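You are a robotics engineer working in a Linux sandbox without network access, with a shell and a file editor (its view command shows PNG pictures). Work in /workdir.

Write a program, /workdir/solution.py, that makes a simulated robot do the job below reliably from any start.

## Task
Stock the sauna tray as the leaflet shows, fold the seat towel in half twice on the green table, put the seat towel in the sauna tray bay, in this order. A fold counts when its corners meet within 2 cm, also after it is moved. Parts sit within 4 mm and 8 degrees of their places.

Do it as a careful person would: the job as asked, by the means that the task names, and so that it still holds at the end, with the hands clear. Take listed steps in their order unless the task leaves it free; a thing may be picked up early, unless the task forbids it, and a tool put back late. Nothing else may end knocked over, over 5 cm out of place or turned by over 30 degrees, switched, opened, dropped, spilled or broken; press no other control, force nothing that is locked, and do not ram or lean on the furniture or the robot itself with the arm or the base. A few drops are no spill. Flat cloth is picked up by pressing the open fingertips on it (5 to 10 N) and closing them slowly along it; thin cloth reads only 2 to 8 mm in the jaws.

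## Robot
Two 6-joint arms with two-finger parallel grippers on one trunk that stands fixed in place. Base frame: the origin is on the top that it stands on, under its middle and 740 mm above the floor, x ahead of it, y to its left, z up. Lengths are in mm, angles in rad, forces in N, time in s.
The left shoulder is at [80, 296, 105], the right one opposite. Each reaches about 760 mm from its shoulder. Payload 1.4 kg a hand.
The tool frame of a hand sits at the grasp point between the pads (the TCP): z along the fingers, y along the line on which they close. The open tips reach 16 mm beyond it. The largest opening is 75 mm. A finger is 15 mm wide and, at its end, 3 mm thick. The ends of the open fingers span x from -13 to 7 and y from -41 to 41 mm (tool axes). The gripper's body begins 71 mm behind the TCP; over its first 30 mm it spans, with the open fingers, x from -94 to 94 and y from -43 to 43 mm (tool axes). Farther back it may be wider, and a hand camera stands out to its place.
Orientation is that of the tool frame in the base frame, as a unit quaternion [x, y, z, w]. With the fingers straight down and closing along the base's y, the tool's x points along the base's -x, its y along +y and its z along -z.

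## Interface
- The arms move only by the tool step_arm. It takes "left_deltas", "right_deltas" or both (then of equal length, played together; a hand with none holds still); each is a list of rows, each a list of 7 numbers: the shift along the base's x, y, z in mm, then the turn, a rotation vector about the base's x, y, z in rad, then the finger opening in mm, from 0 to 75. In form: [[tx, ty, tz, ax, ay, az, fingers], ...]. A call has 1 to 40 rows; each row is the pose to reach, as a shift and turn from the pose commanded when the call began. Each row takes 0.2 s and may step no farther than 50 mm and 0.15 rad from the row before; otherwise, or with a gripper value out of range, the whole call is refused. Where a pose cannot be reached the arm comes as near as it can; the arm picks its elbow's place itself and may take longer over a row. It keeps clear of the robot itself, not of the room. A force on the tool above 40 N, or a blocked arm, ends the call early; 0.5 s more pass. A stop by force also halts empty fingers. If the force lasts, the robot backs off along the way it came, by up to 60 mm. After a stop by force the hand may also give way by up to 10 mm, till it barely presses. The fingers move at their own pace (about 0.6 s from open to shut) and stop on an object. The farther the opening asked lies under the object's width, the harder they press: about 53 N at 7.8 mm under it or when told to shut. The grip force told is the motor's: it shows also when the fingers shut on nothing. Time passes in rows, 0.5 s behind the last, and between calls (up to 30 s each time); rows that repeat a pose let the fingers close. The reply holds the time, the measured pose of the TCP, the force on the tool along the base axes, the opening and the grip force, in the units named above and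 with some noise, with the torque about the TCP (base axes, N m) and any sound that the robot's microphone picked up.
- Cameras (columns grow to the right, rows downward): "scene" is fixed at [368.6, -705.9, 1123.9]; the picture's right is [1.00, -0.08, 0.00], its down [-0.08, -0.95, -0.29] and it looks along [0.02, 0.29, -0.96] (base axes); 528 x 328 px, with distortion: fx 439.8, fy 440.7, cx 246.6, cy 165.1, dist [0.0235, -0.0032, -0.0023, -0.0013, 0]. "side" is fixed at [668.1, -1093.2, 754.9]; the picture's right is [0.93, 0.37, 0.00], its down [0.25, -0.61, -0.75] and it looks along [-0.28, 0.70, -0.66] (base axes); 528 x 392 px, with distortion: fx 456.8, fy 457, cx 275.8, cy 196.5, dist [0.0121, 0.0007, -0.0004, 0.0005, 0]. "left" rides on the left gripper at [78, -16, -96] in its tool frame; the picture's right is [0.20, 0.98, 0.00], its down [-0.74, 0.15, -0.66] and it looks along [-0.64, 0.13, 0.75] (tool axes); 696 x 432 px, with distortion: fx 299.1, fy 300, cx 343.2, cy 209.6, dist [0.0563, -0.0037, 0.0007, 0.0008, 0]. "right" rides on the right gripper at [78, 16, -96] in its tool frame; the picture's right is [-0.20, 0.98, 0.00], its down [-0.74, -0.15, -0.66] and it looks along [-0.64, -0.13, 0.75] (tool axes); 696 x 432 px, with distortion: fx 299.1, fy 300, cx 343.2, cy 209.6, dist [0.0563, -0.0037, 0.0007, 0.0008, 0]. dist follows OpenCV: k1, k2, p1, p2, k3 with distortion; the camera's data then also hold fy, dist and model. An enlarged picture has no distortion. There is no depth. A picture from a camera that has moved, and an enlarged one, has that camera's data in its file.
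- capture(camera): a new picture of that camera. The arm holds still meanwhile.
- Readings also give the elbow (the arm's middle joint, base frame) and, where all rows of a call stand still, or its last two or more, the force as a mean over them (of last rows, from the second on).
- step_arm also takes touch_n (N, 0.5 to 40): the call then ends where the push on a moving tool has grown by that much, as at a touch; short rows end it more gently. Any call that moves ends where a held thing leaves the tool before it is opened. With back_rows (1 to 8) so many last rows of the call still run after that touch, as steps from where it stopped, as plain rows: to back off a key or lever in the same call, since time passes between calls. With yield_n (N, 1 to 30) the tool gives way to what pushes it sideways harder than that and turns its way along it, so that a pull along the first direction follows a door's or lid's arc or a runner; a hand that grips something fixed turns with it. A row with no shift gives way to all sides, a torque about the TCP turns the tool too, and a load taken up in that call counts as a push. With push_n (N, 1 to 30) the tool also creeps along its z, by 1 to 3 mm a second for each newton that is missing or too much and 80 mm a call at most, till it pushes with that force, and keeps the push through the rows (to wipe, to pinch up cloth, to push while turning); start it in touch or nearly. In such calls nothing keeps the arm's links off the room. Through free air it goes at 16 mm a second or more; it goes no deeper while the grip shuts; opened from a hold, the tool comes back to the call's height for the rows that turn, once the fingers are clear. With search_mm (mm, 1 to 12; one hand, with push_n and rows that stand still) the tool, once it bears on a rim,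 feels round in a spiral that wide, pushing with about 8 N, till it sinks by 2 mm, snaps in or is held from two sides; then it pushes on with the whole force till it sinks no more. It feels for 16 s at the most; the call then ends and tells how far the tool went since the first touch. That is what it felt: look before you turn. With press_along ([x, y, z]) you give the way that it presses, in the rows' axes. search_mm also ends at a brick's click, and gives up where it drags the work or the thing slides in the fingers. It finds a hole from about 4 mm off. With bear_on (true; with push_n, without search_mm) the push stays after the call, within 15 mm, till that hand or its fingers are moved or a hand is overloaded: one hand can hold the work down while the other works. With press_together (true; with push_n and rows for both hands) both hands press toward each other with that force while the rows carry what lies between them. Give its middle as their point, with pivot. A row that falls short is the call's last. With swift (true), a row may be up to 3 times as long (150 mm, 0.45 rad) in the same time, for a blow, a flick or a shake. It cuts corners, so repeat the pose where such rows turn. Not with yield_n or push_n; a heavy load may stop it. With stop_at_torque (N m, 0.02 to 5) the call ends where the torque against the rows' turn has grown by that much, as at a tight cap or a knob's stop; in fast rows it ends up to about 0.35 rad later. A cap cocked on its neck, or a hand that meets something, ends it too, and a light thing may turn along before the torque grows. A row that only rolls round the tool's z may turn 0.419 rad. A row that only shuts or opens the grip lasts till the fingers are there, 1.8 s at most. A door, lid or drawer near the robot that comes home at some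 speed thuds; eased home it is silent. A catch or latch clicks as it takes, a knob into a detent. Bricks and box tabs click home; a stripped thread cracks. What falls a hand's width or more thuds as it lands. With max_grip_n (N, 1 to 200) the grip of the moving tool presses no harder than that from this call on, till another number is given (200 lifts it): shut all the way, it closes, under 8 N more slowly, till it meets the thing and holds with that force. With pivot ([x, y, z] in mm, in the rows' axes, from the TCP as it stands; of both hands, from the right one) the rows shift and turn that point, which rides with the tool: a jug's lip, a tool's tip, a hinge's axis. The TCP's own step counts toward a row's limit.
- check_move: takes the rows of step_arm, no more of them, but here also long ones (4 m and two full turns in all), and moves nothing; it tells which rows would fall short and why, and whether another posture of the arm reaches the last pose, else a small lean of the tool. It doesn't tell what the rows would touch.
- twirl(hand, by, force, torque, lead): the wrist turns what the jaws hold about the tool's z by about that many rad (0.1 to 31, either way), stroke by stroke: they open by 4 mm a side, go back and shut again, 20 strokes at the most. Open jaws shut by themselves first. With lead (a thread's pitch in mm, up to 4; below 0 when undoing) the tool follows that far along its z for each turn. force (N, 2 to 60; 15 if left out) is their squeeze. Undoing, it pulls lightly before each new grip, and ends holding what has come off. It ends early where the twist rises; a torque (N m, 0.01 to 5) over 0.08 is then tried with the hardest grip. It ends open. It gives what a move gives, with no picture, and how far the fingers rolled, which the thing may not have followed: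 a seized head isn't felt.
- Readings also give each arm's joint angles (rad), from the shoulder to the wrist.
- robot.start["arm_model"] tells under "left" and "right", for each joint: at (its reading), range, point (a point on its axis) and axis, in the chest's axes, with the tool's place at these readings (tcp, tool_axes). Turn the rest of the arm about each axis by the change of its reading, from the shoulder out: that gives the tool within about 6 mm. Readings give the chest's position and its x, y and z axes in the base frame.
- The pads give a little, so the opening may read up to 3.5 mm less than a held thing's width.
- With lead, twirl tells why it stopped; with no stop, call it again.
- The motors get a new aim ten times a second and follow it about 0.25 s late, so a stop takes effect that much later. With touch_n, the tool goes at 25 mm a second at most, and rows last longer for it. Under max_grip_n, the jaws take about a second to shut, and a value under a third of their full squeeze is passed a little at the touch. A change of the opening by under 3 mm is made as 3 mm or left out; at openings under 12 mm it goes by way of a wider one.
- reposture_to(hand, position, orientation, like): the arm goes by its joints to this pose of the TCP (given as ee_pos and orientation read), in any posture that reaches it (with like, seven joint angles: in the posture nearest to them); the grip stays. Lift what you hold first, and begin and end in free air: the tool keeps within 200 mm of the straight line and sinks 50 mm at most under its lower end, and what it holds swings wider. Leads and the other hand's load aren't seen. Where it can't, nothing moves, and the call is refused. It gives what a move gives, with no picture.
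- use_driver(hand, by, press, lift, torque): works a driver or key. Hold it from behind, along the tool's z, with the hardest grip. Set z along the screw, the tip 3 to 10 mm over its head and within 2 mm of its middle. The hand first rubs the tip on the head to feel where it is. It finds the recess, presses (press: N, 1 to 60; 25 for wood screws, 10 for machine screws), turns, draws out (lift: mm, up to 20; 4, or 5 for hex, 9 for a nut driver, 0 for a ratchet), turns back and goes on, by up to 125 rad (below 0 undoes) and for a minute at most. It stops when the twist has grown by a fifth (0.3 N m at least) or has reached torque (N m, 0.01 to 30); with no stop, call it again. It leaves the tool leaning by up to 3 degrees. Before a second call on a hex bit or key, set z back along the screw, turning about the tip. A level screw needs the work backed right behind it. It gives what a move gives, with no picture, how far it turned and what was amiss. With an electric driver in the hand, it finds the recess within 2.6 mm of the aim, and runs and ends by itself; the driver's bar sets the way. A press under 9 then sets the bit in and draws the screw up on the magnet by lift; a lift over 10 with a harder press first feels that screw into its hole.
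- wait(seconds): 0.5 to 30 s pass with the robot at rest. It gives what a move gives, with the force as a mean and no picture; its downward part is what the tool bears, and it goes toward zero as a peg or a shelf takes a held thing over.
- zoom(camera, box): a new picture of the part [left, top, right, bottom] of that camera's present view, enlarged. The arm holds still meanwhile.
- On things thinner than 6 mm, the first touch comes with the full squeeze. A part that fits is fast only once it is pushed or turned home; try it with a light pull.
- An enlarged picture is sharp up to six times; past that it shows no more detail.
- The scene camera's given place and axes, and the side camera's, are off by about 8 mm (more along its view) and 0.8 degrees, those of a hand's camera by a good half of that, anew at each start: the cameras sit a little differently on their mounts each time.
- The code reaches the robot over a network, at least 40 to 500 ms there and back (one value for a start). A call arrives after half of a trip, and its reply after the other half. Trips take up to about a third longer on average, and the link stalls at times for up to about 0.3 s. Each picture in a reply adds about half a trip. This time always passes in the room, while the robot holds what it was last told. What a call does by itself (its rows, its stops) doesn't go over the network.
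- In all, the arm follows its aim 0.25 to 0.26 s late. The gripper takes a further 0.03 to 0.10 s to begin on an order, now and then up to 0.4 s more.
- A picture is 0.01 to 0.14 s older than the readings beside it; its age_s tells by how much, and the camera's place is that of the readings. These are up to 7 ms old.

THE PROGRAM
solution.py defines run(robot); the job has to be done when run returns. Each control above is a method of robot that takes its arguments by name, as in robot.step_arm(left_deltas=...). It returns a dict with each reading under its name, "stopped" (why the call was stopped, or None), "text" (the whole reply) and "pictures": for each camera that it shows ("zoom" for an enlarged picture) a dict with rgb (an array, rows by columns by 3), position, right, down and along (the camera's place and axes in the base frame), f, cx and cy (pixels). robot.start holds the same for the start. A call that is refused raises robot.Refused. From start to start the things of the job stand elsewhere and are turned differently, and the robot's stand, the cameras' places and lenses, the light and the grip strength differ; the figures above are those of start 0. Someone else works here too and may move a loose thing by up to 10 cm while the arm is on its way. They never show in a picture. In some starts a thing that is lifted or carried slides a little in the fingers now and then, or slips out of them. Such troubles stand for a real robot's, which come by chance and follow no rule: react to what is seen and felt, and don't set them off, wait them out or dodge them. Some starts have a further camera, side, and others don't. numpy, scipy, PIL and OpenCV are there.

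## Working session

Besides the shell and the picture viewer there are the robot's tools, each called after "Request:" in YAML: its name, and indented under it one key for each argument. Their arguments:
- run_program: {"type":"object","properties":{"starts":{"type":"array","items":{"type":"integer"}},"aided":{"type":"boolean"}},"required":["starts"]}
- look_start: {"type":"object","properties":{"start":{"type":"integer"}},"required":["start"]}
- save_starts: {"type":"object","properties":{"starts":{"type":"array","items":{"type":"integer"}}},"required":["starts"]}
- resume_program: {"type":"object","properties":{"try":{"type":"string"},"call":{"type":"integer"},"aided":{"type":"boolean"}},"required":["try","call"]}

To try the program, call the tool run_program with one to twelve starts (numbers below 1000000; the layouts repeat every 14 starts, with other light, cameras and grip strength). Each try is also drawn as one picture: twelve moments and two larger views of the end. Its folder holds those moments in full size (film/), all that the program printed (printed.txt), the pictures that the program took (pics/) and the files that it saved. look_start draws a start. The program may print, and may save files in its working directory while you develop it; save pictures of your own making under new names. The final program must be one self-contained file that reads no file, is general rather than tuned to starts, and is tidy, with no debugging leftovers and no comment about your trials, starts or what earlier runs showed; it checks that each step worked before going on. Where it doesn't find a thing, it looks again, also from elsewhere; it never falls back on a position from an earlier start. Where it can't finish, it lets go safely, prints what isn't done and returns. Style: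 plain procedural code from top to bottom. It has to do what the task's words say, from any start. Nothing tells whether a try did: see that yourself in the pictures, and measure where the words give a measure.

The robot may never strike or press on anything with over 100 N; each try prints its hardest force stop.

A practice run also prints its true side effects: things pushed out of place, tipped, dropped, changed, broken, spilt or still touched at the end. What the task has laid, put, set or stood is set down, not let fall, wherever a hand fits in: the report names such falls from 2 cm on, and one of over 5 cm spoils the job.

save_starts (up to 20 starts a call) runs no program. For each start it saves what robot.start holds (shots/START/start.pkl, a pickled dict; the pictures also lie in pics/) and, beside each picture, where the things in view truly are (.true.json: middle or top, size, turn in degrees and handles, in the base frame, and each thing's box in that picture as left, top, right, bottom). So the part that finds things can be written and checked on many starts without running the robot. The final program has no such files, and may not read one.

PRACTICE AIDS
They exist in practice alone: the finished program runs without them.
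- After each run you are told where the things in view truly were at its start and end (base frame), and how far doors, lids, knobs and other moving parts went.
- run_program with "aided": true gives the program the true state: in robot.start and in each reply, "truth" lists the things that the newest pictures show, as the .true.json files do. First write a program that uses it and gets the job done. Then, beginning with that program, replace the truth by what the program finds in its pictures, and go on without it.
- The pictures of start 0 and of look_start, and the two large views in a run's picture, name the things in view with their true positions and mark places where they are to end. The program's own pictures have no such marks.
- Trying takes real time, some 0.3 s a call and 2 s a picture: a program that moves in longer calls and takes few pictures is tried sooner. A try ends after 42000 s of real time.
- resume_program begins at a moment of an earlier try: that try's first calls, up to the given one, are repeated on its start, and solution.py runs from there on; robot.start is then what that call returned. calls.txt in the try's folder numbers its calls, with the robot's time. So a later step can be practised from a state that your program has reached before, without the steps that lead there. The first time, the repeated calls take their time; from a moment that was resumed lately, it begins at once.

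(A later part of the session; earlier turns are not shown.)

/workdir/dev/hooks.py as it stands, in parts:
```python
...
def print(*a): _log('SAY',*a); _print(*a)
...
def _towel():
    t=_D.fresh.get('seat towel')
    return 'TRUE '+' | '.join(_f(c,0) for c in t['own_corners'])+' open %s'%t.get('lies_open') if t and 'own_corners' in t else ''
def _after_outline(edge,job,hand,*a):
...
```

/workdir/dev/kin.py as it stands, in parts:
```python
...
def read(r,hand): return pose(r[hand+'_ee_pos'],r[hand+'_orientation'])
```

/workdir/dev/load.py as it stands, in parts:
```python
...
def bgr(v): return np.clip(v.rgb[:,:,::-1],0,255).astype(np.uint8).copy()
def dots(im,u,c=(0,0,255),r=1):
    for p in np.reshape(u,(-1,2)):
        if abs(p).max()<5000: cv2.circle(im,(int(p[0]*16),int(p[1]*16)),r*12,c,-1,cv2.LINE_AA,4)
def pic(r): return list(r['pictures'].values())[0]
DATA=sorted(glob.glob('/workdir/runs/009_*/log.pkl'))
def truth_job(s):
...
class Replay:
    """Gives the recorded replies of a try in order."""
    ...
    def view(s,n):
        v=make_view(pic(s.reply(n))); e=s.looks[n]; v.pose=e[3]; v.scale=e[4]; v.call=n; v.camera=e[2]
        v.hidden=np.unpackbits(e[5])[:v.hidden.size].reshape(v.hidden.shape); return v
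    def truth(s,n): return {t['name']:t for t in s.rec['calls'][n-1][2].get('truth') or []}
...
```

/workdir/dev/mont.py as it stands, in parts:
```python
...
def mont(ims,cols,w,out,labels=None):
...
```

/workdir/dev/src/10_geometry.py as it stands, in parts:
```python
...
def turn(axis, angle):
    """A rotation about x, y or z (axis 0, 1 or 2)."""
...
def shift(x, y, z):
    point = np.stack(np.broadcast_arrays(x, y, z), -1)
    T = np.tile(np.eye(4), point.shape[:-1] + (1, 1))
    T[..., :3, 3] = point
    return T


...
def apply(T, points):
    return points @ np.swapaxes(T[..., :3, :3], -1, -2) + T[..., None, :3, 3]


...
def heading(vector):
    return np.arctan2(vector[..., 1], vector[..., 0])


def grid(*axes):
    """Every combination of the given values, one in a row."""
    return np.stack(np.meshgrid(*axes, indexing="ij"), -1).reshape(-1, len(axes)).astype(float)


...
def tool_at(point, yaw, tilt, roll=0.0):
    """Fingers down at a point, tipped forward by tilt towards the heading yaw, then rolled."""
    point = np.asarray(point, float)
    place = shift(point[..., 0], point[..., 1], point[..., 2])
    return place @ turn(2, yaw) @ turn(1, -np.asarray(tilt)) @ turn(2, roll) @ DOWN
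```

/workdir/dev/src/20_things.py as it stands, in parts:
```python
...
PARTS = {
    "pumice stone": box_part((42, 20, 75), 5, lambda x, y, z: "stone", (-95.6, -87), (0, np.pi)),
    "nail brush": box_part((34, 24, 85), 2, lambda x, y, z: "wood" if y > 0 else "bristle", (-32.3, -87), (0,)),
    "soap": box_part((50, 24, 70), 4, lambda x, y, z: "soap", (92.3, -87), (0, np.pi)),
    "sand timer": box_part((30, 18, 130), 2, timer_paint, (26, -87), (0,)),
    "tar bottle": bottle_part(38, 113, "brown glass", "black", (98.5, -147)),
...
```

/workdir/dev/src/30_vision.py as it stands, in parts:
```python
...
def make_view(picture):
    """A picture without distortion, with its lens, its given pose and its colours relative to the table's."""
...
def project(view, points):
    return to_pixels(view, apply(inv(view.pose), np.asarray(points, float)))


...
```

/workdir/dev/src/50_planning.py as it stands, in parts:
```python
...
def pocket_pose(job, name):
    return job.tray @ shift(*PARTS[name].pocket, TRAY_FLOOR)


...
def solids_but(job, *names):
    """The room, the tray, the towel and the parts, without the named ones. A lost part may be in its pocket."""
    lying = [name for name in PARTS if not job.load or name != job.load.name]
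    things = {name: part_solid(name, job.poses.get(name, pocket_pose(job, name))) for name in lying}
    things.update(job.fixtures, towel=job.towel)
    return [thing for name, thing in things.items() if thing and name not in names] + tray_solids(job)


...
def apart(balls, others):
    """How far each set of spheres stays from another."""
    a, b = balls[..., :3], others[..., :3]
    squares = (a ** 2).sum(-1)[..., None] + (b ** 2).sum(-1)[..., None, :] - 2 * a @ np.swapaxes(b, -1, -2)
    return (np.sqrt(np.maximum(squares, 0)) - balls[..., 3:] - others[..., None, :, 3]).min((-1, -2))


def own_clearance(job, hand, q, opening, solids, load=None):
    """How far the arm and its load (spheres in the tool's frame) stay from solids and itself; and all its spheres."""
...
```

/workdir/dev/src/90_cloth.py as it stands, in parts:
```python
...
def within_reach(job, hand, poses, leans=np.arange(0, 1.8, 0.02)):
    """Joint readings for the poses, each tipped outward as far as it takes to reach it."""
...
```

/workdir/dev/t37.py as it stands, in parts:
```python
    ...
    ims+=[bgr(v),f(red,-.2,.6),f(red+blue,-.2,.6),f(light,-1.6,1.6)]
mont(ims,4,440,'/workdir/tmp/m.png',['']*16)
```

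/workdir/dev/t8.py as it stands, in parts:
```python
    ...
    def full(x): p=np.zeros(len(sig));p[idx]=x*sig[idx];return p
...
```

```bash
cd /workdir && sed -n 1,95p dev/src/30_vision.py; grep -n "COLOURS" -A22 dev/src/20_things.py | head -40; grep -n "def park" -A14 dev/src/80_stocking.py; cat dev/mont.py; ls runs | tr '\n' ' '
```

```text
# ---------------------------------------------------------------- pictures

def make_view(picture):
    """A picture without distortion, with its lens, its given pose and its colours relative to the table's."""
    lens = np.array([[picture["f"], 0, picture["cx"]], [0, picture.get("fy", picture["f"]), picture["cy"]], [0, 0, 1]])
    rgb, hidden = picture["rgb"].astype(np.float32), np.zeros(picture["rgb"].shape[:2], np.uint8)
    if "dist" in picture:
        maps = cv2.initUndistortRectifyMap(lens, np.array(picture["dist"], float), None, lens, hidden.shape[::-1], cv2.CV_32FC1)
        rgb = cv2.remap(rgb, *maps, cv2.INTER_LINEAR, borderMode=cv2.BORDER_REPLICATE)
        hidden = cv2.remap(hidden, *maps, cv2.INTER_NEAREST, borderValue=1)
    rgb = cv2.GaussianBlur(rgb, (0, 0), 0.7)
    pose = shift(*picture["position"])
    pose[:3, :3] = Rotation.from_matrix(np.array([picture["right"], picture["down"], picture["along"]]).T).as_matrix()
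    log = np.log(rgb + 8)
    colour = np.dstack([log[..., 0] - log[..., 1], log[..., 2] - log[..., 1], log.mean(2)])
    green = (colour[..., 0] < -0.06) & (colour[..., 1] < -0.12) & (colour[..., 2] > 3.6)
    colour -= np.median(colour[green], 0) if green.mean() > 0.01 else np.array([-0.2, -0.3, 4.8], np.float32)
    return SimpleNamespace(rgb=rgb, lens=lens, pose=pose, colour=colour, size=np.array(rgb.shape[1::-1]),
                           hidden=hidden, floor=-np.inf, likeness={}, scale=lens[0, 0] / (abs(pose[2, 3]) + 100))


def to_pixels(view, points):
    """Pixels of points that are given in the camera's frame."""
    return points[..., :2] / np.maximum(points[..., 2:], 1) * view.lens.diagonal()[:2] + view.lens[:2, 2]


def project(view, points):
    return to_pixels(view, apply(inv(view.pose), np.asarray(points, float)))


def unproject(view, pixels, height):
    """Where the pixels' rays meet a level plane."""
    flat = (np.asarray(pixels, float) - view.lens[:2, 2]) / view.lens.diagonal()[:2]
    rays = np.concatenate([flat, np.ones_like(flat[..., :1])], -1) @ view.pose[:3, :3].T
    return view.pose[:3, 3] + rays * (height - view.pose[2, 3]) / np.minimum(rays[..., 2:], -1e-3)


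def sample(image, pixels, outside=0):
    if not pixels.size:
        return np.zeros(pixels.shape[:-1] + image.shape[2:])
    rows = pixels.reshape(-1, pixels.shape[-2], 2).astype(np.float32)
    values = [cv2.remap(image, block, None, cv2.INTER_LINEAR, borderValue=(outside,) * 4)
              for block in np.split(rows, range(30000, len(rows), 30000))]
    return np.concatenate(values).reshape(pixels.shape[:-1] + image.shape[2:])


def hide(view, points):
    """Mark the picture as covered by the convex body with these vertices."""
    local = apply(inv(view.pose), points)
    if (local[:, 2] > 5).sum() > 2:
        hull = cv2.convexHull(np.clip(to_pixels(view, local[local[:, 2] > 5]), -9000, 9000).astype(np.int32))
        cv2.fillConvexPoly(view.hidden, hull, 1)
        cv2.polylines(view.hidden, [hull], True, 1, 3)


def in_sight(view, pixels):
    return sample(view.hidden.astype(np.float32), pixels, 1) < 0.01


def roughness(view):
    """From 0 to 1, how speckled or ribbed the picture is within a few millimetres of each pixel."""
    light = np.uint8(np.clip(128 + 60 * view.colour[..., 2], 0, 255))
    size = 2 * int(min(4.5 * view.scale, 12)) + 1
    ripple = cv2.medianBlur(cv2.absdiff(light, cv2.medianBlur(light, size)), size)
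    return np.clip((ripple.astype(np.float32) - 1) / 3, 0, 1)


def likeness(view, name):
    """From 0 to 1, how much each pixel looks like the named colour in any light or shade."""
    if name not in view.likeness:
        target = np.array(COLOURS[name], np.float32)
        spread = 0.07 + 0.22 * norm(target[:2] - GREY)
        off = (view.colour - target) / np.float32([spread, spread, 0.5])
        off[..., 2] *= np.where((off[..., 2] < 0) & (target[2] > 0.2), 0.7, 1)
        if norm(target[:2] - GREY) < 0.2:
            off[..., 0] *= np.where(off[..., 0] > 0, 0.5, 1)
        view.likeness[name] = 1 / (1 + ((off ** 2).sum(2) / 3) ** 2)
        if target[2] > 0.4:
            view.likeness[name] = np.maximum(view.likeness[name], np.float32(0.7) * (view.rgb[..., :2].min(2) > 246))
        if name in ROUGH and view.scale > 0.9:
            view.likeness[name] *= 1 - 0.6 * abs(roughness(view) - ROUGH[name])
    return view.likeness[name]


def colour_scores(view, thing, poses, thinning=1):
    """For each pose, how well the thing's colours are found inside its outline and not round it."""
    if not 0 < len(poses) <= 3000:
        blocks = [colour_scores(view, thing, poses[i:i + 3000], thinning) for i in range(0, len(poses), 3000)]
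        return np.concatenate([np.zeros(0), *blocks])
    skin = thing.skin[np.random.default_rng(0).permutation(len(thing.skin))[::thinning]]
    colours = skin[:, 7].astype(int)
    maps = {i: likeness(view, list(COLOURS)[i]) for i in set(colours)}
    local = inv(view.pose) @ poses
6:COLOURS = {
7-    "table": (0.0, 0.0, 0.0),
8-    "brown glass": (0.5, -0.14, -0.5),
9-    "black": (0.27, 0.17, -0.65),
10-    "white": (0.14, 0.23, 0.6),
11-    "label": (0.17, 0.13, 0.45),
12-    "blue": (-0.29, 0.67, 0.1),
13-    "green": (-0.31, -0.33, -0.2),
14-    "yellow": (0.32, -0.84, 0.17),
15-    "orange": (0.5, -0.74, -0.16),
16-    "brown cap": (0.59, -0.23, -0.25),
17-    "soap": (0.32, 0.09, -0.72),
18-    "wood": (0.26, -0.04, 0.48),
19-    "bristle": (0.2, 0.03, 0.22),
20-    "pink": (0.82, 0.42, 0.33),
21-    "stone": (0.16, 0.19, 0.14),
22-    "insert": (0.35, 0.1, -0.38),
23-    "tray": (0.49, -0.16, 0.05),
24-    "paper": (0.15, 0.22, 0.7),
25-    "wall": (0.82, 0.09, -0.3),
26-}
27-ROUGH = {"stone": True, "bristle": True, "wood": False}
28-GREY = np.array([0.15, 0.22], np.float32)
29:COLOUR_INDEX = {name: i for i, name in enumerate(COLOURS)}
30-
31-
32-def rounded_box(size, radius):
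33-    """Vertices of an upright box with rounded edges."""
34-    size = np.array(size, float)
35-    directions = unit(grid([0, 0.5, 1], [0, 0.5, 1], [0, 0.5, 1])[1:])
36-    corner = size / 2 - radius + radius * directions
37-    return np.vstack([corner * sign for sign in grid([-1, 1], [-1, 1], [-1, 1])]) + [0, 0, size[2] / 2]
38-
39-
40-def rings(profile, count=48):
41-    """Vertices of a solid of revolution, from its (radius, height) pairs."""
42-    angle = np.arange(count) * 2 * np.pi / count
43-    return np.vstack([np.c_[r * np.cos(angle), r * np.sin(angle), np.full(count, z)] for r, z in profile])
44-
45-
24:def park(job, hand):
25-    if abs(joints_now(job, hand) - PARKED[hand]).max() > 0.05:
26-        travel(job, hand, PARKED[hand])
27-
28-
29-def face(job, hand, point, near, far):
30-    """Take a hand's camera to a nearby view of the point, as much from above as can be."""
31-    outward = (point - arm_foot(hand)) * [1, 1, 0]
32-    postures = viewpoints(job, hand, point + unit(outward) * max(220 - norm(outward), 0), near, far)
33-    slant = true_links(job, hand, postures)[3][:, 2, 2]
34-    effort = abs(postures - joints_now(job, hand)).sum(1) + abs(postures[:, 4:] - [np.pi / 2, 0]).sum(1) + 3 * slant
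35-    effort += job.rng.uniform(0, 0.6, len(effort))
36-    travel(job, hand, postures[effort.argmin()])
37-
38-
import sys,cv2,numpy as np
def mont(ims,cols,w,out,labels=None):
    r=[]
    h=int(w*ims[0].shape[0]/ims[0].shape[1])
    for i,im in enumerate(ims):
        s=min(w/im.shape[1],h/im.shape[0])
        x=cv2.resize(im,None,fx=s,fy=s,interpolation=cv2.INTER_CUBIC if s>1 else cv2.INTER_AREA)
        c=np.zeros((h,w,3),np.uint8); x=x[:h,:w]
        if x.ndim==2: x=cv2.cvtColor(x,cv2.COLOR_GRAY2BGR)
        c[:x.shape[0],:x.shape[1]]=x
        if labels: cv2.putText(c,str(labels[i]),(4,16),0,.5,(0,255,255),1)
        r.append(c)
    while len(r)%cols: r.append(r[0]*0)
    cv2.imwrite(out,np.vstack([np.hstack(r[i:i+cols]) for i in range(0,len(r),cols)]))
if __name__=='__main__':
    import os
    fs=sys.argv[4:]
    mont([cv2.imread(f) for f in fs],int(sys.argv[2]),int(sys.argv[3]),sys.argv[1],[os.path.basename(f)[:-4] for f in fs])
002_start3 003_start3 004_start3 005_start3 006_start3 007_start3 008_start3 009_start0 009_start12 009_start15 009_start22 009_start37 009_start4 010_start0 010_start1 010_start4 010_start8 011_start0 011_start1 011_start4 012_start0 012_start1 012_start4 013_start4 014_start4 015_start4 016_start0 016_start1 016_start4 017_start0 017_start1 017_start2 017_start3 018_start2 018_start6 018_start9 019_start8 020_start11 020_start2 020_start6 020_start8 021_start11 021_start2 021_start6 021_start8 022_start2 023_start2 024_start2 025_start2 026_start2 027_start2 028_start2 029_start2 030_start2 031_start2 032_start2 033_start2 034_start2 035_start2 036_start2 037_start2 038_start2 039_start2 040_start2 041_start2 042_start2 043_start2 044_start2 
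```

```bash
cd /workdir && cat > dev/t38.py <<'EOF'
exec(open('/workdir/dev/load.py').read())
import itertools
jobs=[]
for s in range(14):
    j=truth_job(s); j.towel=None; j.poses={n:pocket_pose(j,n) for n in PARTS}; jobs.append(j)
    print(s,apply(j.leaflet,np.array([[-210,0,0.]]))[0].round(),'leaflet' in j.truth,np.degrees(heading(j.leaflet[:3,0])).round(),j.truth['seat towel']['centre'],j.truth['seat towel']['size'])
EOF
python3 dev/t38.py
```

```text
Traceback (most recent call last):
  File "/workdir/dev/t38.py", line 6, in <module>
    print(s,apply(j.leaflet,np.array([[-210,0,0.]]))[0].round(),'leaflet' in j.truth,np.degrees(heading(j.leaflet[:3,0])).round(),j.truth['seat towel']['centre'],j.truth['seat towel']['size'])
                                                                                                                                                                  ~~~~~~~~~~~~~~~~~~~~~^^^^^^^^
KeyError: 'size'
```

```bash
cd /workdir && sed -i "s/,j.truth\['seat towel'\]\['size'\])/)/" dev/t38.py && python3 dev/t38.py
```

```text
0 [ 513. -150.    0.] False -45.0 [214.0, -137.0, 21.0]
1 [ 513. -150.    0.] False -45.0 [233.0, -166.0, 21.0]
2 [ 513. -150.    0.] False -45.0 [217.0, -139.0, 21.0]
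3 [ 513. -150.    0.] False -45.0 [253.0, -141.0, 22.0]
4 [ 578. -186.    0.] True -49.0 [245.0, -123.0, 20.0]
5 [ 513. -150.    0.] False -45.0 [266.0, -129.0, 20.0]
6 [ 560. -194.    0.] True -44.0 [230.0, -108.0, 20.0]
7 [ 513. -150.    0.] False -45.0 [279.0, -169.0, 21.0]
8 [ 498. -202.    0.] True -43.0 [223.0, -124.0, 20.0]
9 [ 499. -202.    0.] True -36.0 [283.0, -120.0, 21.0]
10 [ 513. -150.    0.] False -45.0 [230.0, -118.0, 22.0]
11 [ 513. -150.    0.] False -45.0 [276.0, -142.0, 21.0]
12 [ 511. -149.    0.] True -46.0 [240.0, -164.0, 21.0]
13 [ 513. -150.    0.] False -45.0 [232.0, -166.0, 21.0]
```

```bash
cd /workdir && cat > dev/t38.py <<'EOF'
exec(open('/workdir/dev/load.py').read())
job=truth_job(12); job.towel=None; job.poses={n:pocket_pose(job,n) for n in PARTS}
S=solids_but(job); LE=np.arange(0,1.8,.06)
def room(L,R,op=8):
    out=[];b={}
    for h,P in (('left',L),('right',R)):
        r,w=own_clearance(job,h,within_reach(job,h,P,LE),op,S); out.append(r); b[h]=w[...,::2,:]
    return np.array(out+[apart(b['left'],b['right'])-12])
def grip(y,yaw,side,d=31,z=16):   # corner at (0,y); cloth toward +x
    return tool_at([d*.707,y-np.sign(y)*d*.707,z],yaw,0)
def fold1(B,hl,hr):
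    F=B@shift(167,0,0)@turn(2,np.pi/2)
    fr=F@shift([-45,-5,90,185,115,45,0],0,[402,359,260,164,117,70,11])
    return room(fr@grip(167,hl,0),fr@grip(-167,hr,0))
if __name__=='__main__':
    res=[]
    for x,y,psi in grid(np.arange(100,171,15),np.arange(-140,21,20),np.arange(-.5,.31,.1)):
        B=shift(x,y,0)@turn(2,psi)
        r=fold1(B,-2.2,-0.8); res.append((r.min(),x,y,psi,*r.min(1),*r.argmin(1)))
    res=np.array(res); print(res[np.argsort(-res[:,0])][:25])
EOF
time python3 dev/t38.py
```

```text
[[ 38.61 115.    20.    -0.4   38.61  40.99  73.54   0.     3.     6.  ]
 [ 36.21 100.    20.    -0.4   36.21  46.3   79.67   6.     3.     6.  ]
 [ 35.43 115.    20.    -0.5   35.43  39.25  88.62   3.     6.     4.  ]
 [ 35.18 115.     0.    -0.5   38.63  35.18  80.44   3.     6.     6.  ]
 [ 35.11 100.    20.    -0.5   35.11  43.06  89.84   6.     1.     4.  ]
 [ 34.91 100.     0.    -0.4   34.91  48.36  71.76   0.     5.     6.  ]
 [ 34.89 115.     0.    -0.3   38.12  34.89  49.72   6.     3.     6.  ]
 [ 34.41 130.   -40.    -0.5   37.52  34.41  57.32   2.     6.     6.  ]
 [ 33.55 115.   -20.    -0.5   33.55  35.66  67.87   2.     5.     5.  ]
 [ 32.81 115.     0.    -0.4   32.81  35.15  65.53   3.     6.     6.  ]
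 [ 32.79 115.   -40.    -0.5   32.79  37.67  56.86   0.     5.     6.  ]
 [ 32.45 130.   -60.    -0.5   32.45  34.67  43.63   0.     5.     6.  ]
 [ 32.19 145.   -60.    -0.5   37.38  32.19  43.12   2.     4.     6.  ]
 [ 31.75 145.   -80.    -0.5   34.23  34.15  31.75   2.     1.     6.  ]
 [ 31.25 100.    20.    -0.3   37.26  31.25  63.79   6.     3.     6.  ]
 [ 30.98 100.     0.    -0.5   30.98  35.27  81.65   0.     2.     5.  ]
 [ 30.38 130.    20.    -0.4   33.    30.38  67.72   3.     3.     6.  ]
 [ 29.64 130.     0.    -0.3   37.    29.64  43.25   0.     3.     6.  ]
 [ 29.2  100.     0.    -0.3   29.2   35.4   56.63   6.     0.     6.  ]
 [ 27.87 100.   -20.    -0.5   27.87  32.09  71.16   0.     0.     6.  ]
 [ 27.31 115.   -20.    -0.3   27.31  36.95  42.36   6.     6.     6.  ]
 [ 27.2  115.   -20.    -0.4   34.17  27.2   57.47   6.     6.     6.  ]
 [ 27.   130.   -80.    -0.5   27.    45.25  29.59   0.     1.     6.  ]
 [ 26.15 160.   -80.    -0.5   32.2   26.15  28.89   2.     4.     6.  ]
 [ 26.06 115.    20.    -0.3   34.36  26.06  57.18   3.     3.     6.  ]]
real	0m2.716s
user	0m2.371s
sys	0m0.086s
```

```bash
cd /workdir && cat > dev/t39.py <<'EOF'
__name__='x'
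exec(open('/workdir/dev/t38.py').read())
MY=np.diag([1,-1,1,1.])
def fold2(B,hp,tend,d=24):
    s=np.array([0,0,.14,.33,.5,.7,.87,1,1,1]); z=np.array([16,60,50,105,130,105,60,34,21,90])
    sh=np.array([0,0,.05,.3,.5,.7,.95,1,1,1]); tilt=np.array([0,0,.2,.55,.6,.55,max(.3,tend),tend,tend,tend])
    sway=.21*np.array([1,1,1,.4,0,-.4,-1,-1,-1,-1])
    P=np.c_[335-d-s*(335-2*d),np.full(len(s),97-d),z]
    L=tool_at(P,hp+sh*(-np.pi-2*hp),tilt)@turn(0,sway)
    R=MY@L@MY; C=B@shift(0,97,0)
    return room(C@L,C@R,30),C@L
if 1:
    B=shift(130,-40,0)@turn(2,-.4)
    r,L=fold2(B,-.45,.3); print(r); print(L[0],L[-1])
    res=[]
    for x,y,psi in grid(np.arange(100,191,15),np.arange(-120,41,20),np.arange(-.7,.11,.1)):
        B=shift(x,y,0)@turn(2,psi)
        r1=fold1(B,-2.2,-0.8); r=fold2(B,-.45,.3)[0]; res.append((min(r.min(),r1.min()),x,y,psi,r1.min(),*r.min(1),*r.argmin(1)))
    res=np.array(res); print(res[np.argsort(-res[:,0])][:25])
EOF
time python3 dev/t39.py
```

```text
[[ 25.82  33.2   51.81  64.46  48.44  55.71 -65.76 -95.56 -95.56 -95.56]
 [ 23.08  40.5   83.45 120.74 111.03 104.9   69.39  24.63  20.41  44.95]
 [ 43.51  46.16  34.82  46.78  63.29  46.78  42.77  52.57  52.57  52.57]]
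[[ -0.66   0.73  -0.16 482.65]
 [  0.75   0.65  -0.14  -4.53]
 [ -0.    -0.21  -0.98  16.  ]
 [  0.     0.     0.     1.  ]] [[  0.95   0.11  -0.28 218.31]
 [  0.05  -0.97  -0.22 107.23]
 [ -0.3    0.2   -0.93  90.  ]
 [  0.     0.     0.     1.  ]]
[[  11.14  115.    -60.     -0.3    11.14   11.35   12.52   31.98    7.      8.      2.  ]
 [   7.61  130.    -80.     -0.3     7.61   11.66   17.58   31.98    7.      0.      2.  ]
 [   4.93  130.   -100.     -0.3     4.93   26.5    25.19   35.66    0.      0.      2.  ]
 [   4.83  115.    -80.     -0.3     4.83   29.13   23.82   31.98    0.      8.      2.  ]
 [   3.43  115.   -100.     -0.3     3.43   26.39   36.67   31.98    0.      0.      2.  ]
 [   2.67  115.    -40.     -0.2    14.2     5.48    2.67   30.71    0.      0.      0.  ]
 [   0.78  115.    -80.     -0.2     0.78   39.01    5.     31.98    0.      0.      2.  ]
 [   0.35  100.    -60.     -0.3     1.22   36.3     0.35   31.98    7.      8.      2.  ]
 [  -0.87  145.   -100.     -0.3    -0.87   11.9    13.75   39.67    7.      0.      2.  ]
 [  -1.68  115.    -60.     -0.2     6.64   21.41   -1.68   30.89    0.      0.      0.  ]
 [  -1.83  115.   -100.     -0.2    -1.83   39.09   17.9    31.98    0.      0.      2.  ]
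 [  -2.72  115.    -60.     -0.1    -1.34   -2.72    8.98   27.74    0.      0.      0.  ]
 [  -3.3   100.    -60.     -0.2    -3.3    32.76    1.59   30.97    0.      8.      0.  ]
 [  -4.08  100.   -100.     -0.4    -4.08   12.87   26.34   35.55    7.      8.      2.  ]
 [  -4.66  130.    -80.     -0.2    -0.83   29.82   -4.66   31.98    0.      0.      2.  ]
 [  -5.13  115.   -120.     -0.4    -5.13    9.18   51.2    42.77    7.      8.      6.  ]
 [  -5.74  100.   -120.     -0.4    -5.74   26.76   42.75   39.93    0.      8.      2.  ]
 [  -5.8   100.    -80.     -0.4    -2.97   -5.8    11.64   35.39    7.      8.      2.  ]
 [  -6.32  115.    -80.     -0.1    -6.32   13.66   -3.39   27.74    0.      0.      0.  ]
 [  -6.33  130.   -100.     -0.2    -6.33   39.45    8.47   31.98    0.      0.      2.  ]
 [  -7.08  145.   -120.     -0.3    -7.08   13.65   26.11   42.77    0.      0.      6.  ]
 [  -7.43  100.    -60.     -0.1    -7.43    8.75    3.54   27.74    0.      8.      0.  ]
 [  -7.48  100.    -40.     -0.2     7.99   14.63   -7.48   27.74    0.      8.      0.  ]
 [  -7.52  100.    -40.     -0.3    11.19   10.96   -7.52   31.98    7.      8.      2.  ]
 [  -7.52  100.    -80.     -0.3    -7.52   28.75   13.1    31.98    0.      8.      2.  ]]
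real	0m7.003s
user	0m6.168s
sys	0m0.096s
```

```bash
cd /workdir && cat > dev/t39.py <<'EOF'
__name__='x'
exec(open('/workdir/dev/t38.py').read())
MY=np.diag([1,-1,1,1.])
def arc(hp,tend,d=24):
    s=np.array([0,0,.14,.33,.5,.7,.87,1,1,1]); z=np.array([16,60,50,105,130,105,60,34,21,90])
    sh=np.array([0,0,.05,.3,.5,.7,.95,1,1,1]); tilt=np.array([0,0,.2,.55,.6,.55,max(.3,tend),tend,tend,tend])
    sway=.21*np.array([1,1,1,.4,0,-.4,-1,-1,-1,-1])
    P=np.c_[335-d-s*(335-2*d),np.full(len(s),97-d),z]
    return tool_at(P,hp+sh*(-np.pi-2*hp),tilt)@turn(0,sway)
def fold2(B,hl,hr,tl,tr):
    C=B@shift(0,97,0)
    return room(C@arc(hl,tl),C@MY@arc(-hr,tr)@MY,30)
res=[]
for hl,hr in [(-.6,.4),(-.8,.25),(-.8,.45),(-.7,.5)]:
  for t in (0,.25):
    res=[]
    for x,y,psi in grid(np.arange(100,171,15),np.arange(-100,21,20),np.arange(-.6,-.15,.1)):
        B=shift(x,y,0)@turn(2,psi)
        r1=fold1(B,-2.2,-0.8); r=fold2(B,hl,hr,t,t); res.append((min(r.min(),r1.min()),x,y,psi,r1.min(),*r.min(1),*r.argmin(1)))
    res=np.array(res); print(hl,hr,t); print(res[np.argsort(-res[:,0])][:4])
EOF
time python3 dev/t39.py
```

```text
-0.6 0.4 0
[[  17.92  145.    -80.     -0.4    20.65   17.95   24.85   17.92    0.      7.      7.  ]
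 [  12.77  145.   -100.     -0.4    12.77   15.88   35.14   16.26    0.      7.      7.  ]
 [  11.62  130.    -80.     -0.4    22.06   19.3    11.62   16.93    0.      7.      7.  ]
 [  11.46  115.   -100.     -0.5    13.35   20.44   11.46   19.52    0.      7.      7.  ]]
-0.6 0.4 0.25
[[  19.3   130.    -80.     -0.4    22.06   19.3    31.9    37.51    0.      8.      6.  ]
 [  15.08  145.    -80.     -0.4    20.65   15.08   29.57   37.51    7.      0.      6.  ]
 [  13.35  115.   -100.     -0.5    13.35   15.84   32.15   37.51    7.      8.      6.  ]
 [  13.04  130.    -60.     -0.4    19.55   13.04   22.36   37.51    7.      8.      6.  ]]
-0.8 0.25 0
[[  16.37  115.   -100.     -0.6    18.04   22.75   16.37   18.74    0.      7.      7.  ]
 [  15.79  130.    -80.     -0.5    27.     17.8    15.79   18.74    0.      7.      7.  ]
 [  15.75  145.    -40.     -0.5    24.64   18.07   15.75   18.74    0.      7.      7.  ]
 [  15.63  130.   -100.     -0.5    15.63   19.26   28.64   17.72    0.      7.      8.  ]]
-0.8 0.25 0.25
[[ 22.06 130.   -80.    -0.4   22.06  30.2   38.13  35.24   0.     8.     6.  ]
 [ 21.47 130.   -60.    -0.5   32.45  21.47  25.95  35.24   0.     8.     6.  ]
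 [ 19.64 115.   -80.    -0.6   19.64  30.88  23.48  35.24   0.     8.     6.  ]
 [ 19.55 130.   -60.    -0.4   19.55  27.52  26.83  35.24   0.     8.     6.  ]]
-0.8 0.45 0
[[   3.07  115.   -100.     -0.6    18.04   22.75   10.92    3.07    0.      7.      9.  ]
 [   3.07  100.     20.     -0.4    36.21   27.23    3.15    3.07    4.      7.      7.  ]
 [   3.07  130.    -60.     -0.4    19.55   27.52    3.68    3.07    0.      7.      9.  ]
 [   3.07  130.    -20.     -0.4    12.5    30.77    5.33    3.07    0.      7.      7.  ]]
-0.8 0.45 0.25
[[ 22.06 130.   -80.    -0.4   22.06  30.2   30.38  27.82   0.     8.     6.  ]
 [ 21.47 130.   -60.    -0.5   32.45  21.47  22.9   27.82   0.     8.     6.  ]
 [ 19.55 130.   -60.    -0.4   19.55  27.52  21.53  27.82   0.     8.     6.  ]
 [ 18.89 130.   -40.    -0.5   34.41  29.07  18.89  27.82   7.     8.     6.  ]]
-0.7 0.5 0
[[   5.82  115.   -100.     -0.6    18.04   22.47   10.79    5.82    0.      7.      7.  ]
 [   5.82  130.   -100.     -0.6    20.88    8.09   23.91    5.82    6.      7.      7.  ]
 [   5.82  160.    -80.     -0.4    12.92   15.89   16.98    5.82    0.      0.      8.  ]
 [   5.82  115.   -100.     -0.5    13.35   25.47    8.93    5.82    0.      7.      8.  ]]
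-0.7 0.5 0.25
[[  19.55  130.    -60.     -0.4    19.55   28.22   21.04   30.23    0.      8.      6.  ]
 [  19.05  130.    -80.     -0.4    22.06   19.05   29.18   30.23    0.      8.      6.  ]
 [  17.03  145.    -80.     -0.4    20.65   17.03   26.6    30.23    0.      0.      6.  ]
 [  15.63  130.   -100.     -0.5    15.63   16.03   40.5    30.23    0.      8.      6.  ]]
real	0m15.763s
user	0m14.536s
sys	0m0.078s
```

```bash
cd /workdir && cat > dev/t40.py <<'EOF'
exec(open('/workdir/dev/load.py').read())
ims=[];lab=[]
for f in DATA:
    L=pickle.load(open(f,'rb'))
    for k,r in (L.items() if isinstance(L,dict) else L):
        if 'towel' in str(k):
            r=r[0] if isinstance(r,(list,tuple)) else r
            v=make_view(pic(r)); t={x['name']:x for x in r['truth']}['seat towel']; im=bgr(v)
            for i,p in enumerate(project(v,np.array(t['own_corners']))): dots(im,p,(0,0,255),3); cv2.putText(im,'%d z%d'%(i,t['own_corners'][i][2]),(int(p[0])+4,int(p[1])-4),0,.5,(0,0,255),1)
            ims.append(im); lab.append(f.split('/')[-2])
mont(ims,3,560,'/workdir/tmp/m.png',lab)
for s in range(14):
    t=truth_job(s).truth['seat towel']; print(s,(np.array(t['own_corners'])-np.array(t['centre'])*[1,1,0]).round().tolist())
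EOF
python3 dev/t40.py
```

```text
0 [[-23.0, 21.0, 3.0], [-112.0, 57.0, 6.0], [-85.0, -75.0, 8.0], [131.0, 65.0, 3.0]]
1 [[-36.0, 11.0, 3.0], [-125.0, -2.0, 4.0], [-25.0, -116.0, 5.0], [93.0, 137.0, 3.0]]
2 [[-35.0, 2.0, 3.0], [-118.0, -33.0, 3.0], [19.0, -124.0, 3.0], [53.0, 147.0, 3.0]]
3 [[-28.0, 19.0, 3.0], [-121.0, 29.0, 5.0], [-62.0, -97.0, 6.0], [113.0, 97.0, 3.0]]
4 [[-34.0, 1.0, 3.0], [-126.0, -27.0, 8.0], [8.0, -123.0, 3.0], [83.0, 156.0, 3.0]]
5 [[-37.0, 13.0, 3.0], [-128.0, -1.0, 7.0], [-29.0, -117.0, 4.0], [75.0, 126.0, 3.0]]
6 [[-38.0, 7.0, 3.0], [-127.0, -10.0, 4.0], [-9.0, -127.0, 4.0], [109.0, 135.0, 3.0]]
7 [[-30.0, 9.0, 3.0], [-125.0, 11.0, 5.0], [-33.0, -117.0, 5.0], [123.0, 120.0, 3.0]]
8 [[-34.0, 0.0, 3.0], [-127.0, -28.0, 8.0], [7.0, -125.0, 3.0], [88.0, 156.0, 3.0]]
9 [[-34.0, 11.0, 3.0], [-125.0, -2.0, 5.0], [-22.0, -115.0, 5.0], [74.0, 121.0, 3.0]]
10 [[-27.0, 19.0, 3.0], [-120.0, 30.0, 5.0], [-59.0, -100.0, 5.0], [140.0, 98.0, 3.0]]
11 [[-33.0, 11.0, 3.0], [-124.0, -2.0, 4.0], [-27.0, -111.0, 4.0], [76.0, 123.0, 3.0]]
12 [[-30.0, 12.0, 3.0], [-126.0, 1.0, 6.0], [-24.0, -117.0, 4.0], [78.0, 118.0, 3.0]]
13 [[-33.0, 7.0, 3.0], [-126.0, -5.0, 4.0], [-17.0, -118.0, 6.0], [95.0, 135.0, 3.0]]
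```

View /workdir/tmp/m.png

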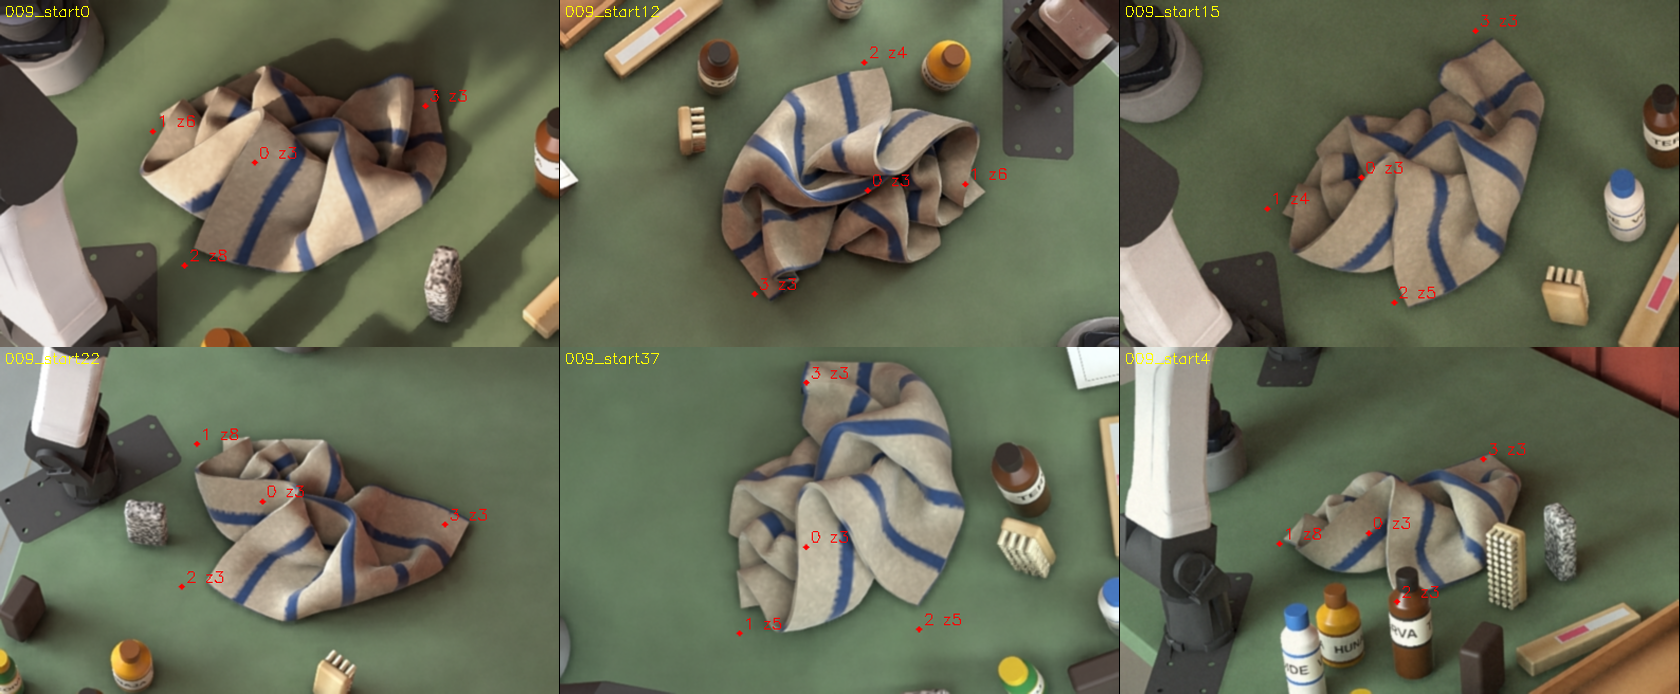

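```bash
cd /workdir && cat > dev/t41.py <<'EOF'
exec(open('/workdir/dev/load.py').read())
# hand camera views with the towel in them, from different starts
V=[]
for run in ['021_start2','021_start6','021_start8','021_start11','017_start0','017_start1','017_start3','018_start9','016_start4']:
    R=Replay(run); best=[]
    job=R.job(60)
    c=inv(job.towel.inverse)[:3,3]
    for n,e in R.looks.items():
        if e[2]!='scene':
            p=R.rec['calls'][n-1][2]['pictures']; p=list(p.values())[0]
            l=apply(inv(e[3]),c[None])[0]; u=l[:2]/max(l[2],1)*p['f']+[p['cx'],p['cy']]
            if 20<u[0]<680 and 0<u[1]<400: best.append((abs(u-[348,150]).sum(),n))
    print(run,sorted(best)[:3])
EOF
python3 dev/t41.py
```

```text
021_start2 [(np.float64(202.15909253709526), 74), (np.float64(232.02125235347967), 80), (np.float64(312.9940823401238), 141)]
021_start6 [(np.float64(254.61293492579836), 52), (np.float64(277.4559007810089), 579), (np.float64(306.0822201229598), 465)]
021_start8 [(np.float64(172.12079237517014), 146), (np.float64(234.5912303770146), 132), (np.float64(294.7043310126331), 183)]
021_start11 [(np.float64(207.54962554056135), 194), (np.float64(222.96976112366386), 200), (np.float64(223.91809680643075), 98)]
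017_start0 [(np.float64(246.5146776353226), 56), (np.float64(268.7455815103094), 61)]
017_start1 [(np.float64(154.40711449526594), 100), (np.float64(188.6788570949318), 95), (np.float64(210.02076252393718), 124)]
017_start3 [(np.float64(262.07935610852996), 138), (np.float64(356.04627280953264), 194), (np.float64(357.8922327342324), 201)]
018_start9 [(np.float64(145.6919550020873), 175), (np.float64(198.78157899287095), 191), (np.float64(233.21467017281353), 198)]
016_start4 [(np.float64(188.2194188921706), 149), (np.float64(188.267349035228), 154), (np.float64(313.28433617579543), 267)]
```

```bash
cd /workdir && cat > dev/t41.py <<'EOF'
exec(open('/workdir/dev/load.py').read())
S=[('043_start2',422),('044_start2',422),('044_start2',445),('042_start2',405),('021_start8',146),('021_start11',194),('017_start1',100),('018_start9',175),('016_start4',149),('021_start6',52),('017_start0',56),('017_start3',138)]
ims=[];P=[]
for run,n in S:
    v=Replay(run).view(n); red,blue,light=cv2.split(v.colour)
    shade=np.minimum(light,0)
    green=(red+blue<0.27-0.05*shade)&(red<0.12-0.06*shade)
    grey=(light<-0.5)&(abs(blue-red-0.12)<0.14)
    im=bgr(v); m=np.uint8(~green&~grey&(v.hidden==0))
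    m=cv2.morphologyEx(m,cv2.MORPH_OPEN,np.ones((3,3)))
    cv2.drawContours(im,cv2.findContours(m,cv2.RETR_LIST,cv2.CHAIN_APPROX_NONE)[0],-1,(0,255,255),1)
    ims.append(im)
mont(ims,3,620,'/workdir/tmp/m.png',['%s %d'%s for s in S])
EOF
python3 dev/t41.py
```

```text
(no output)
```

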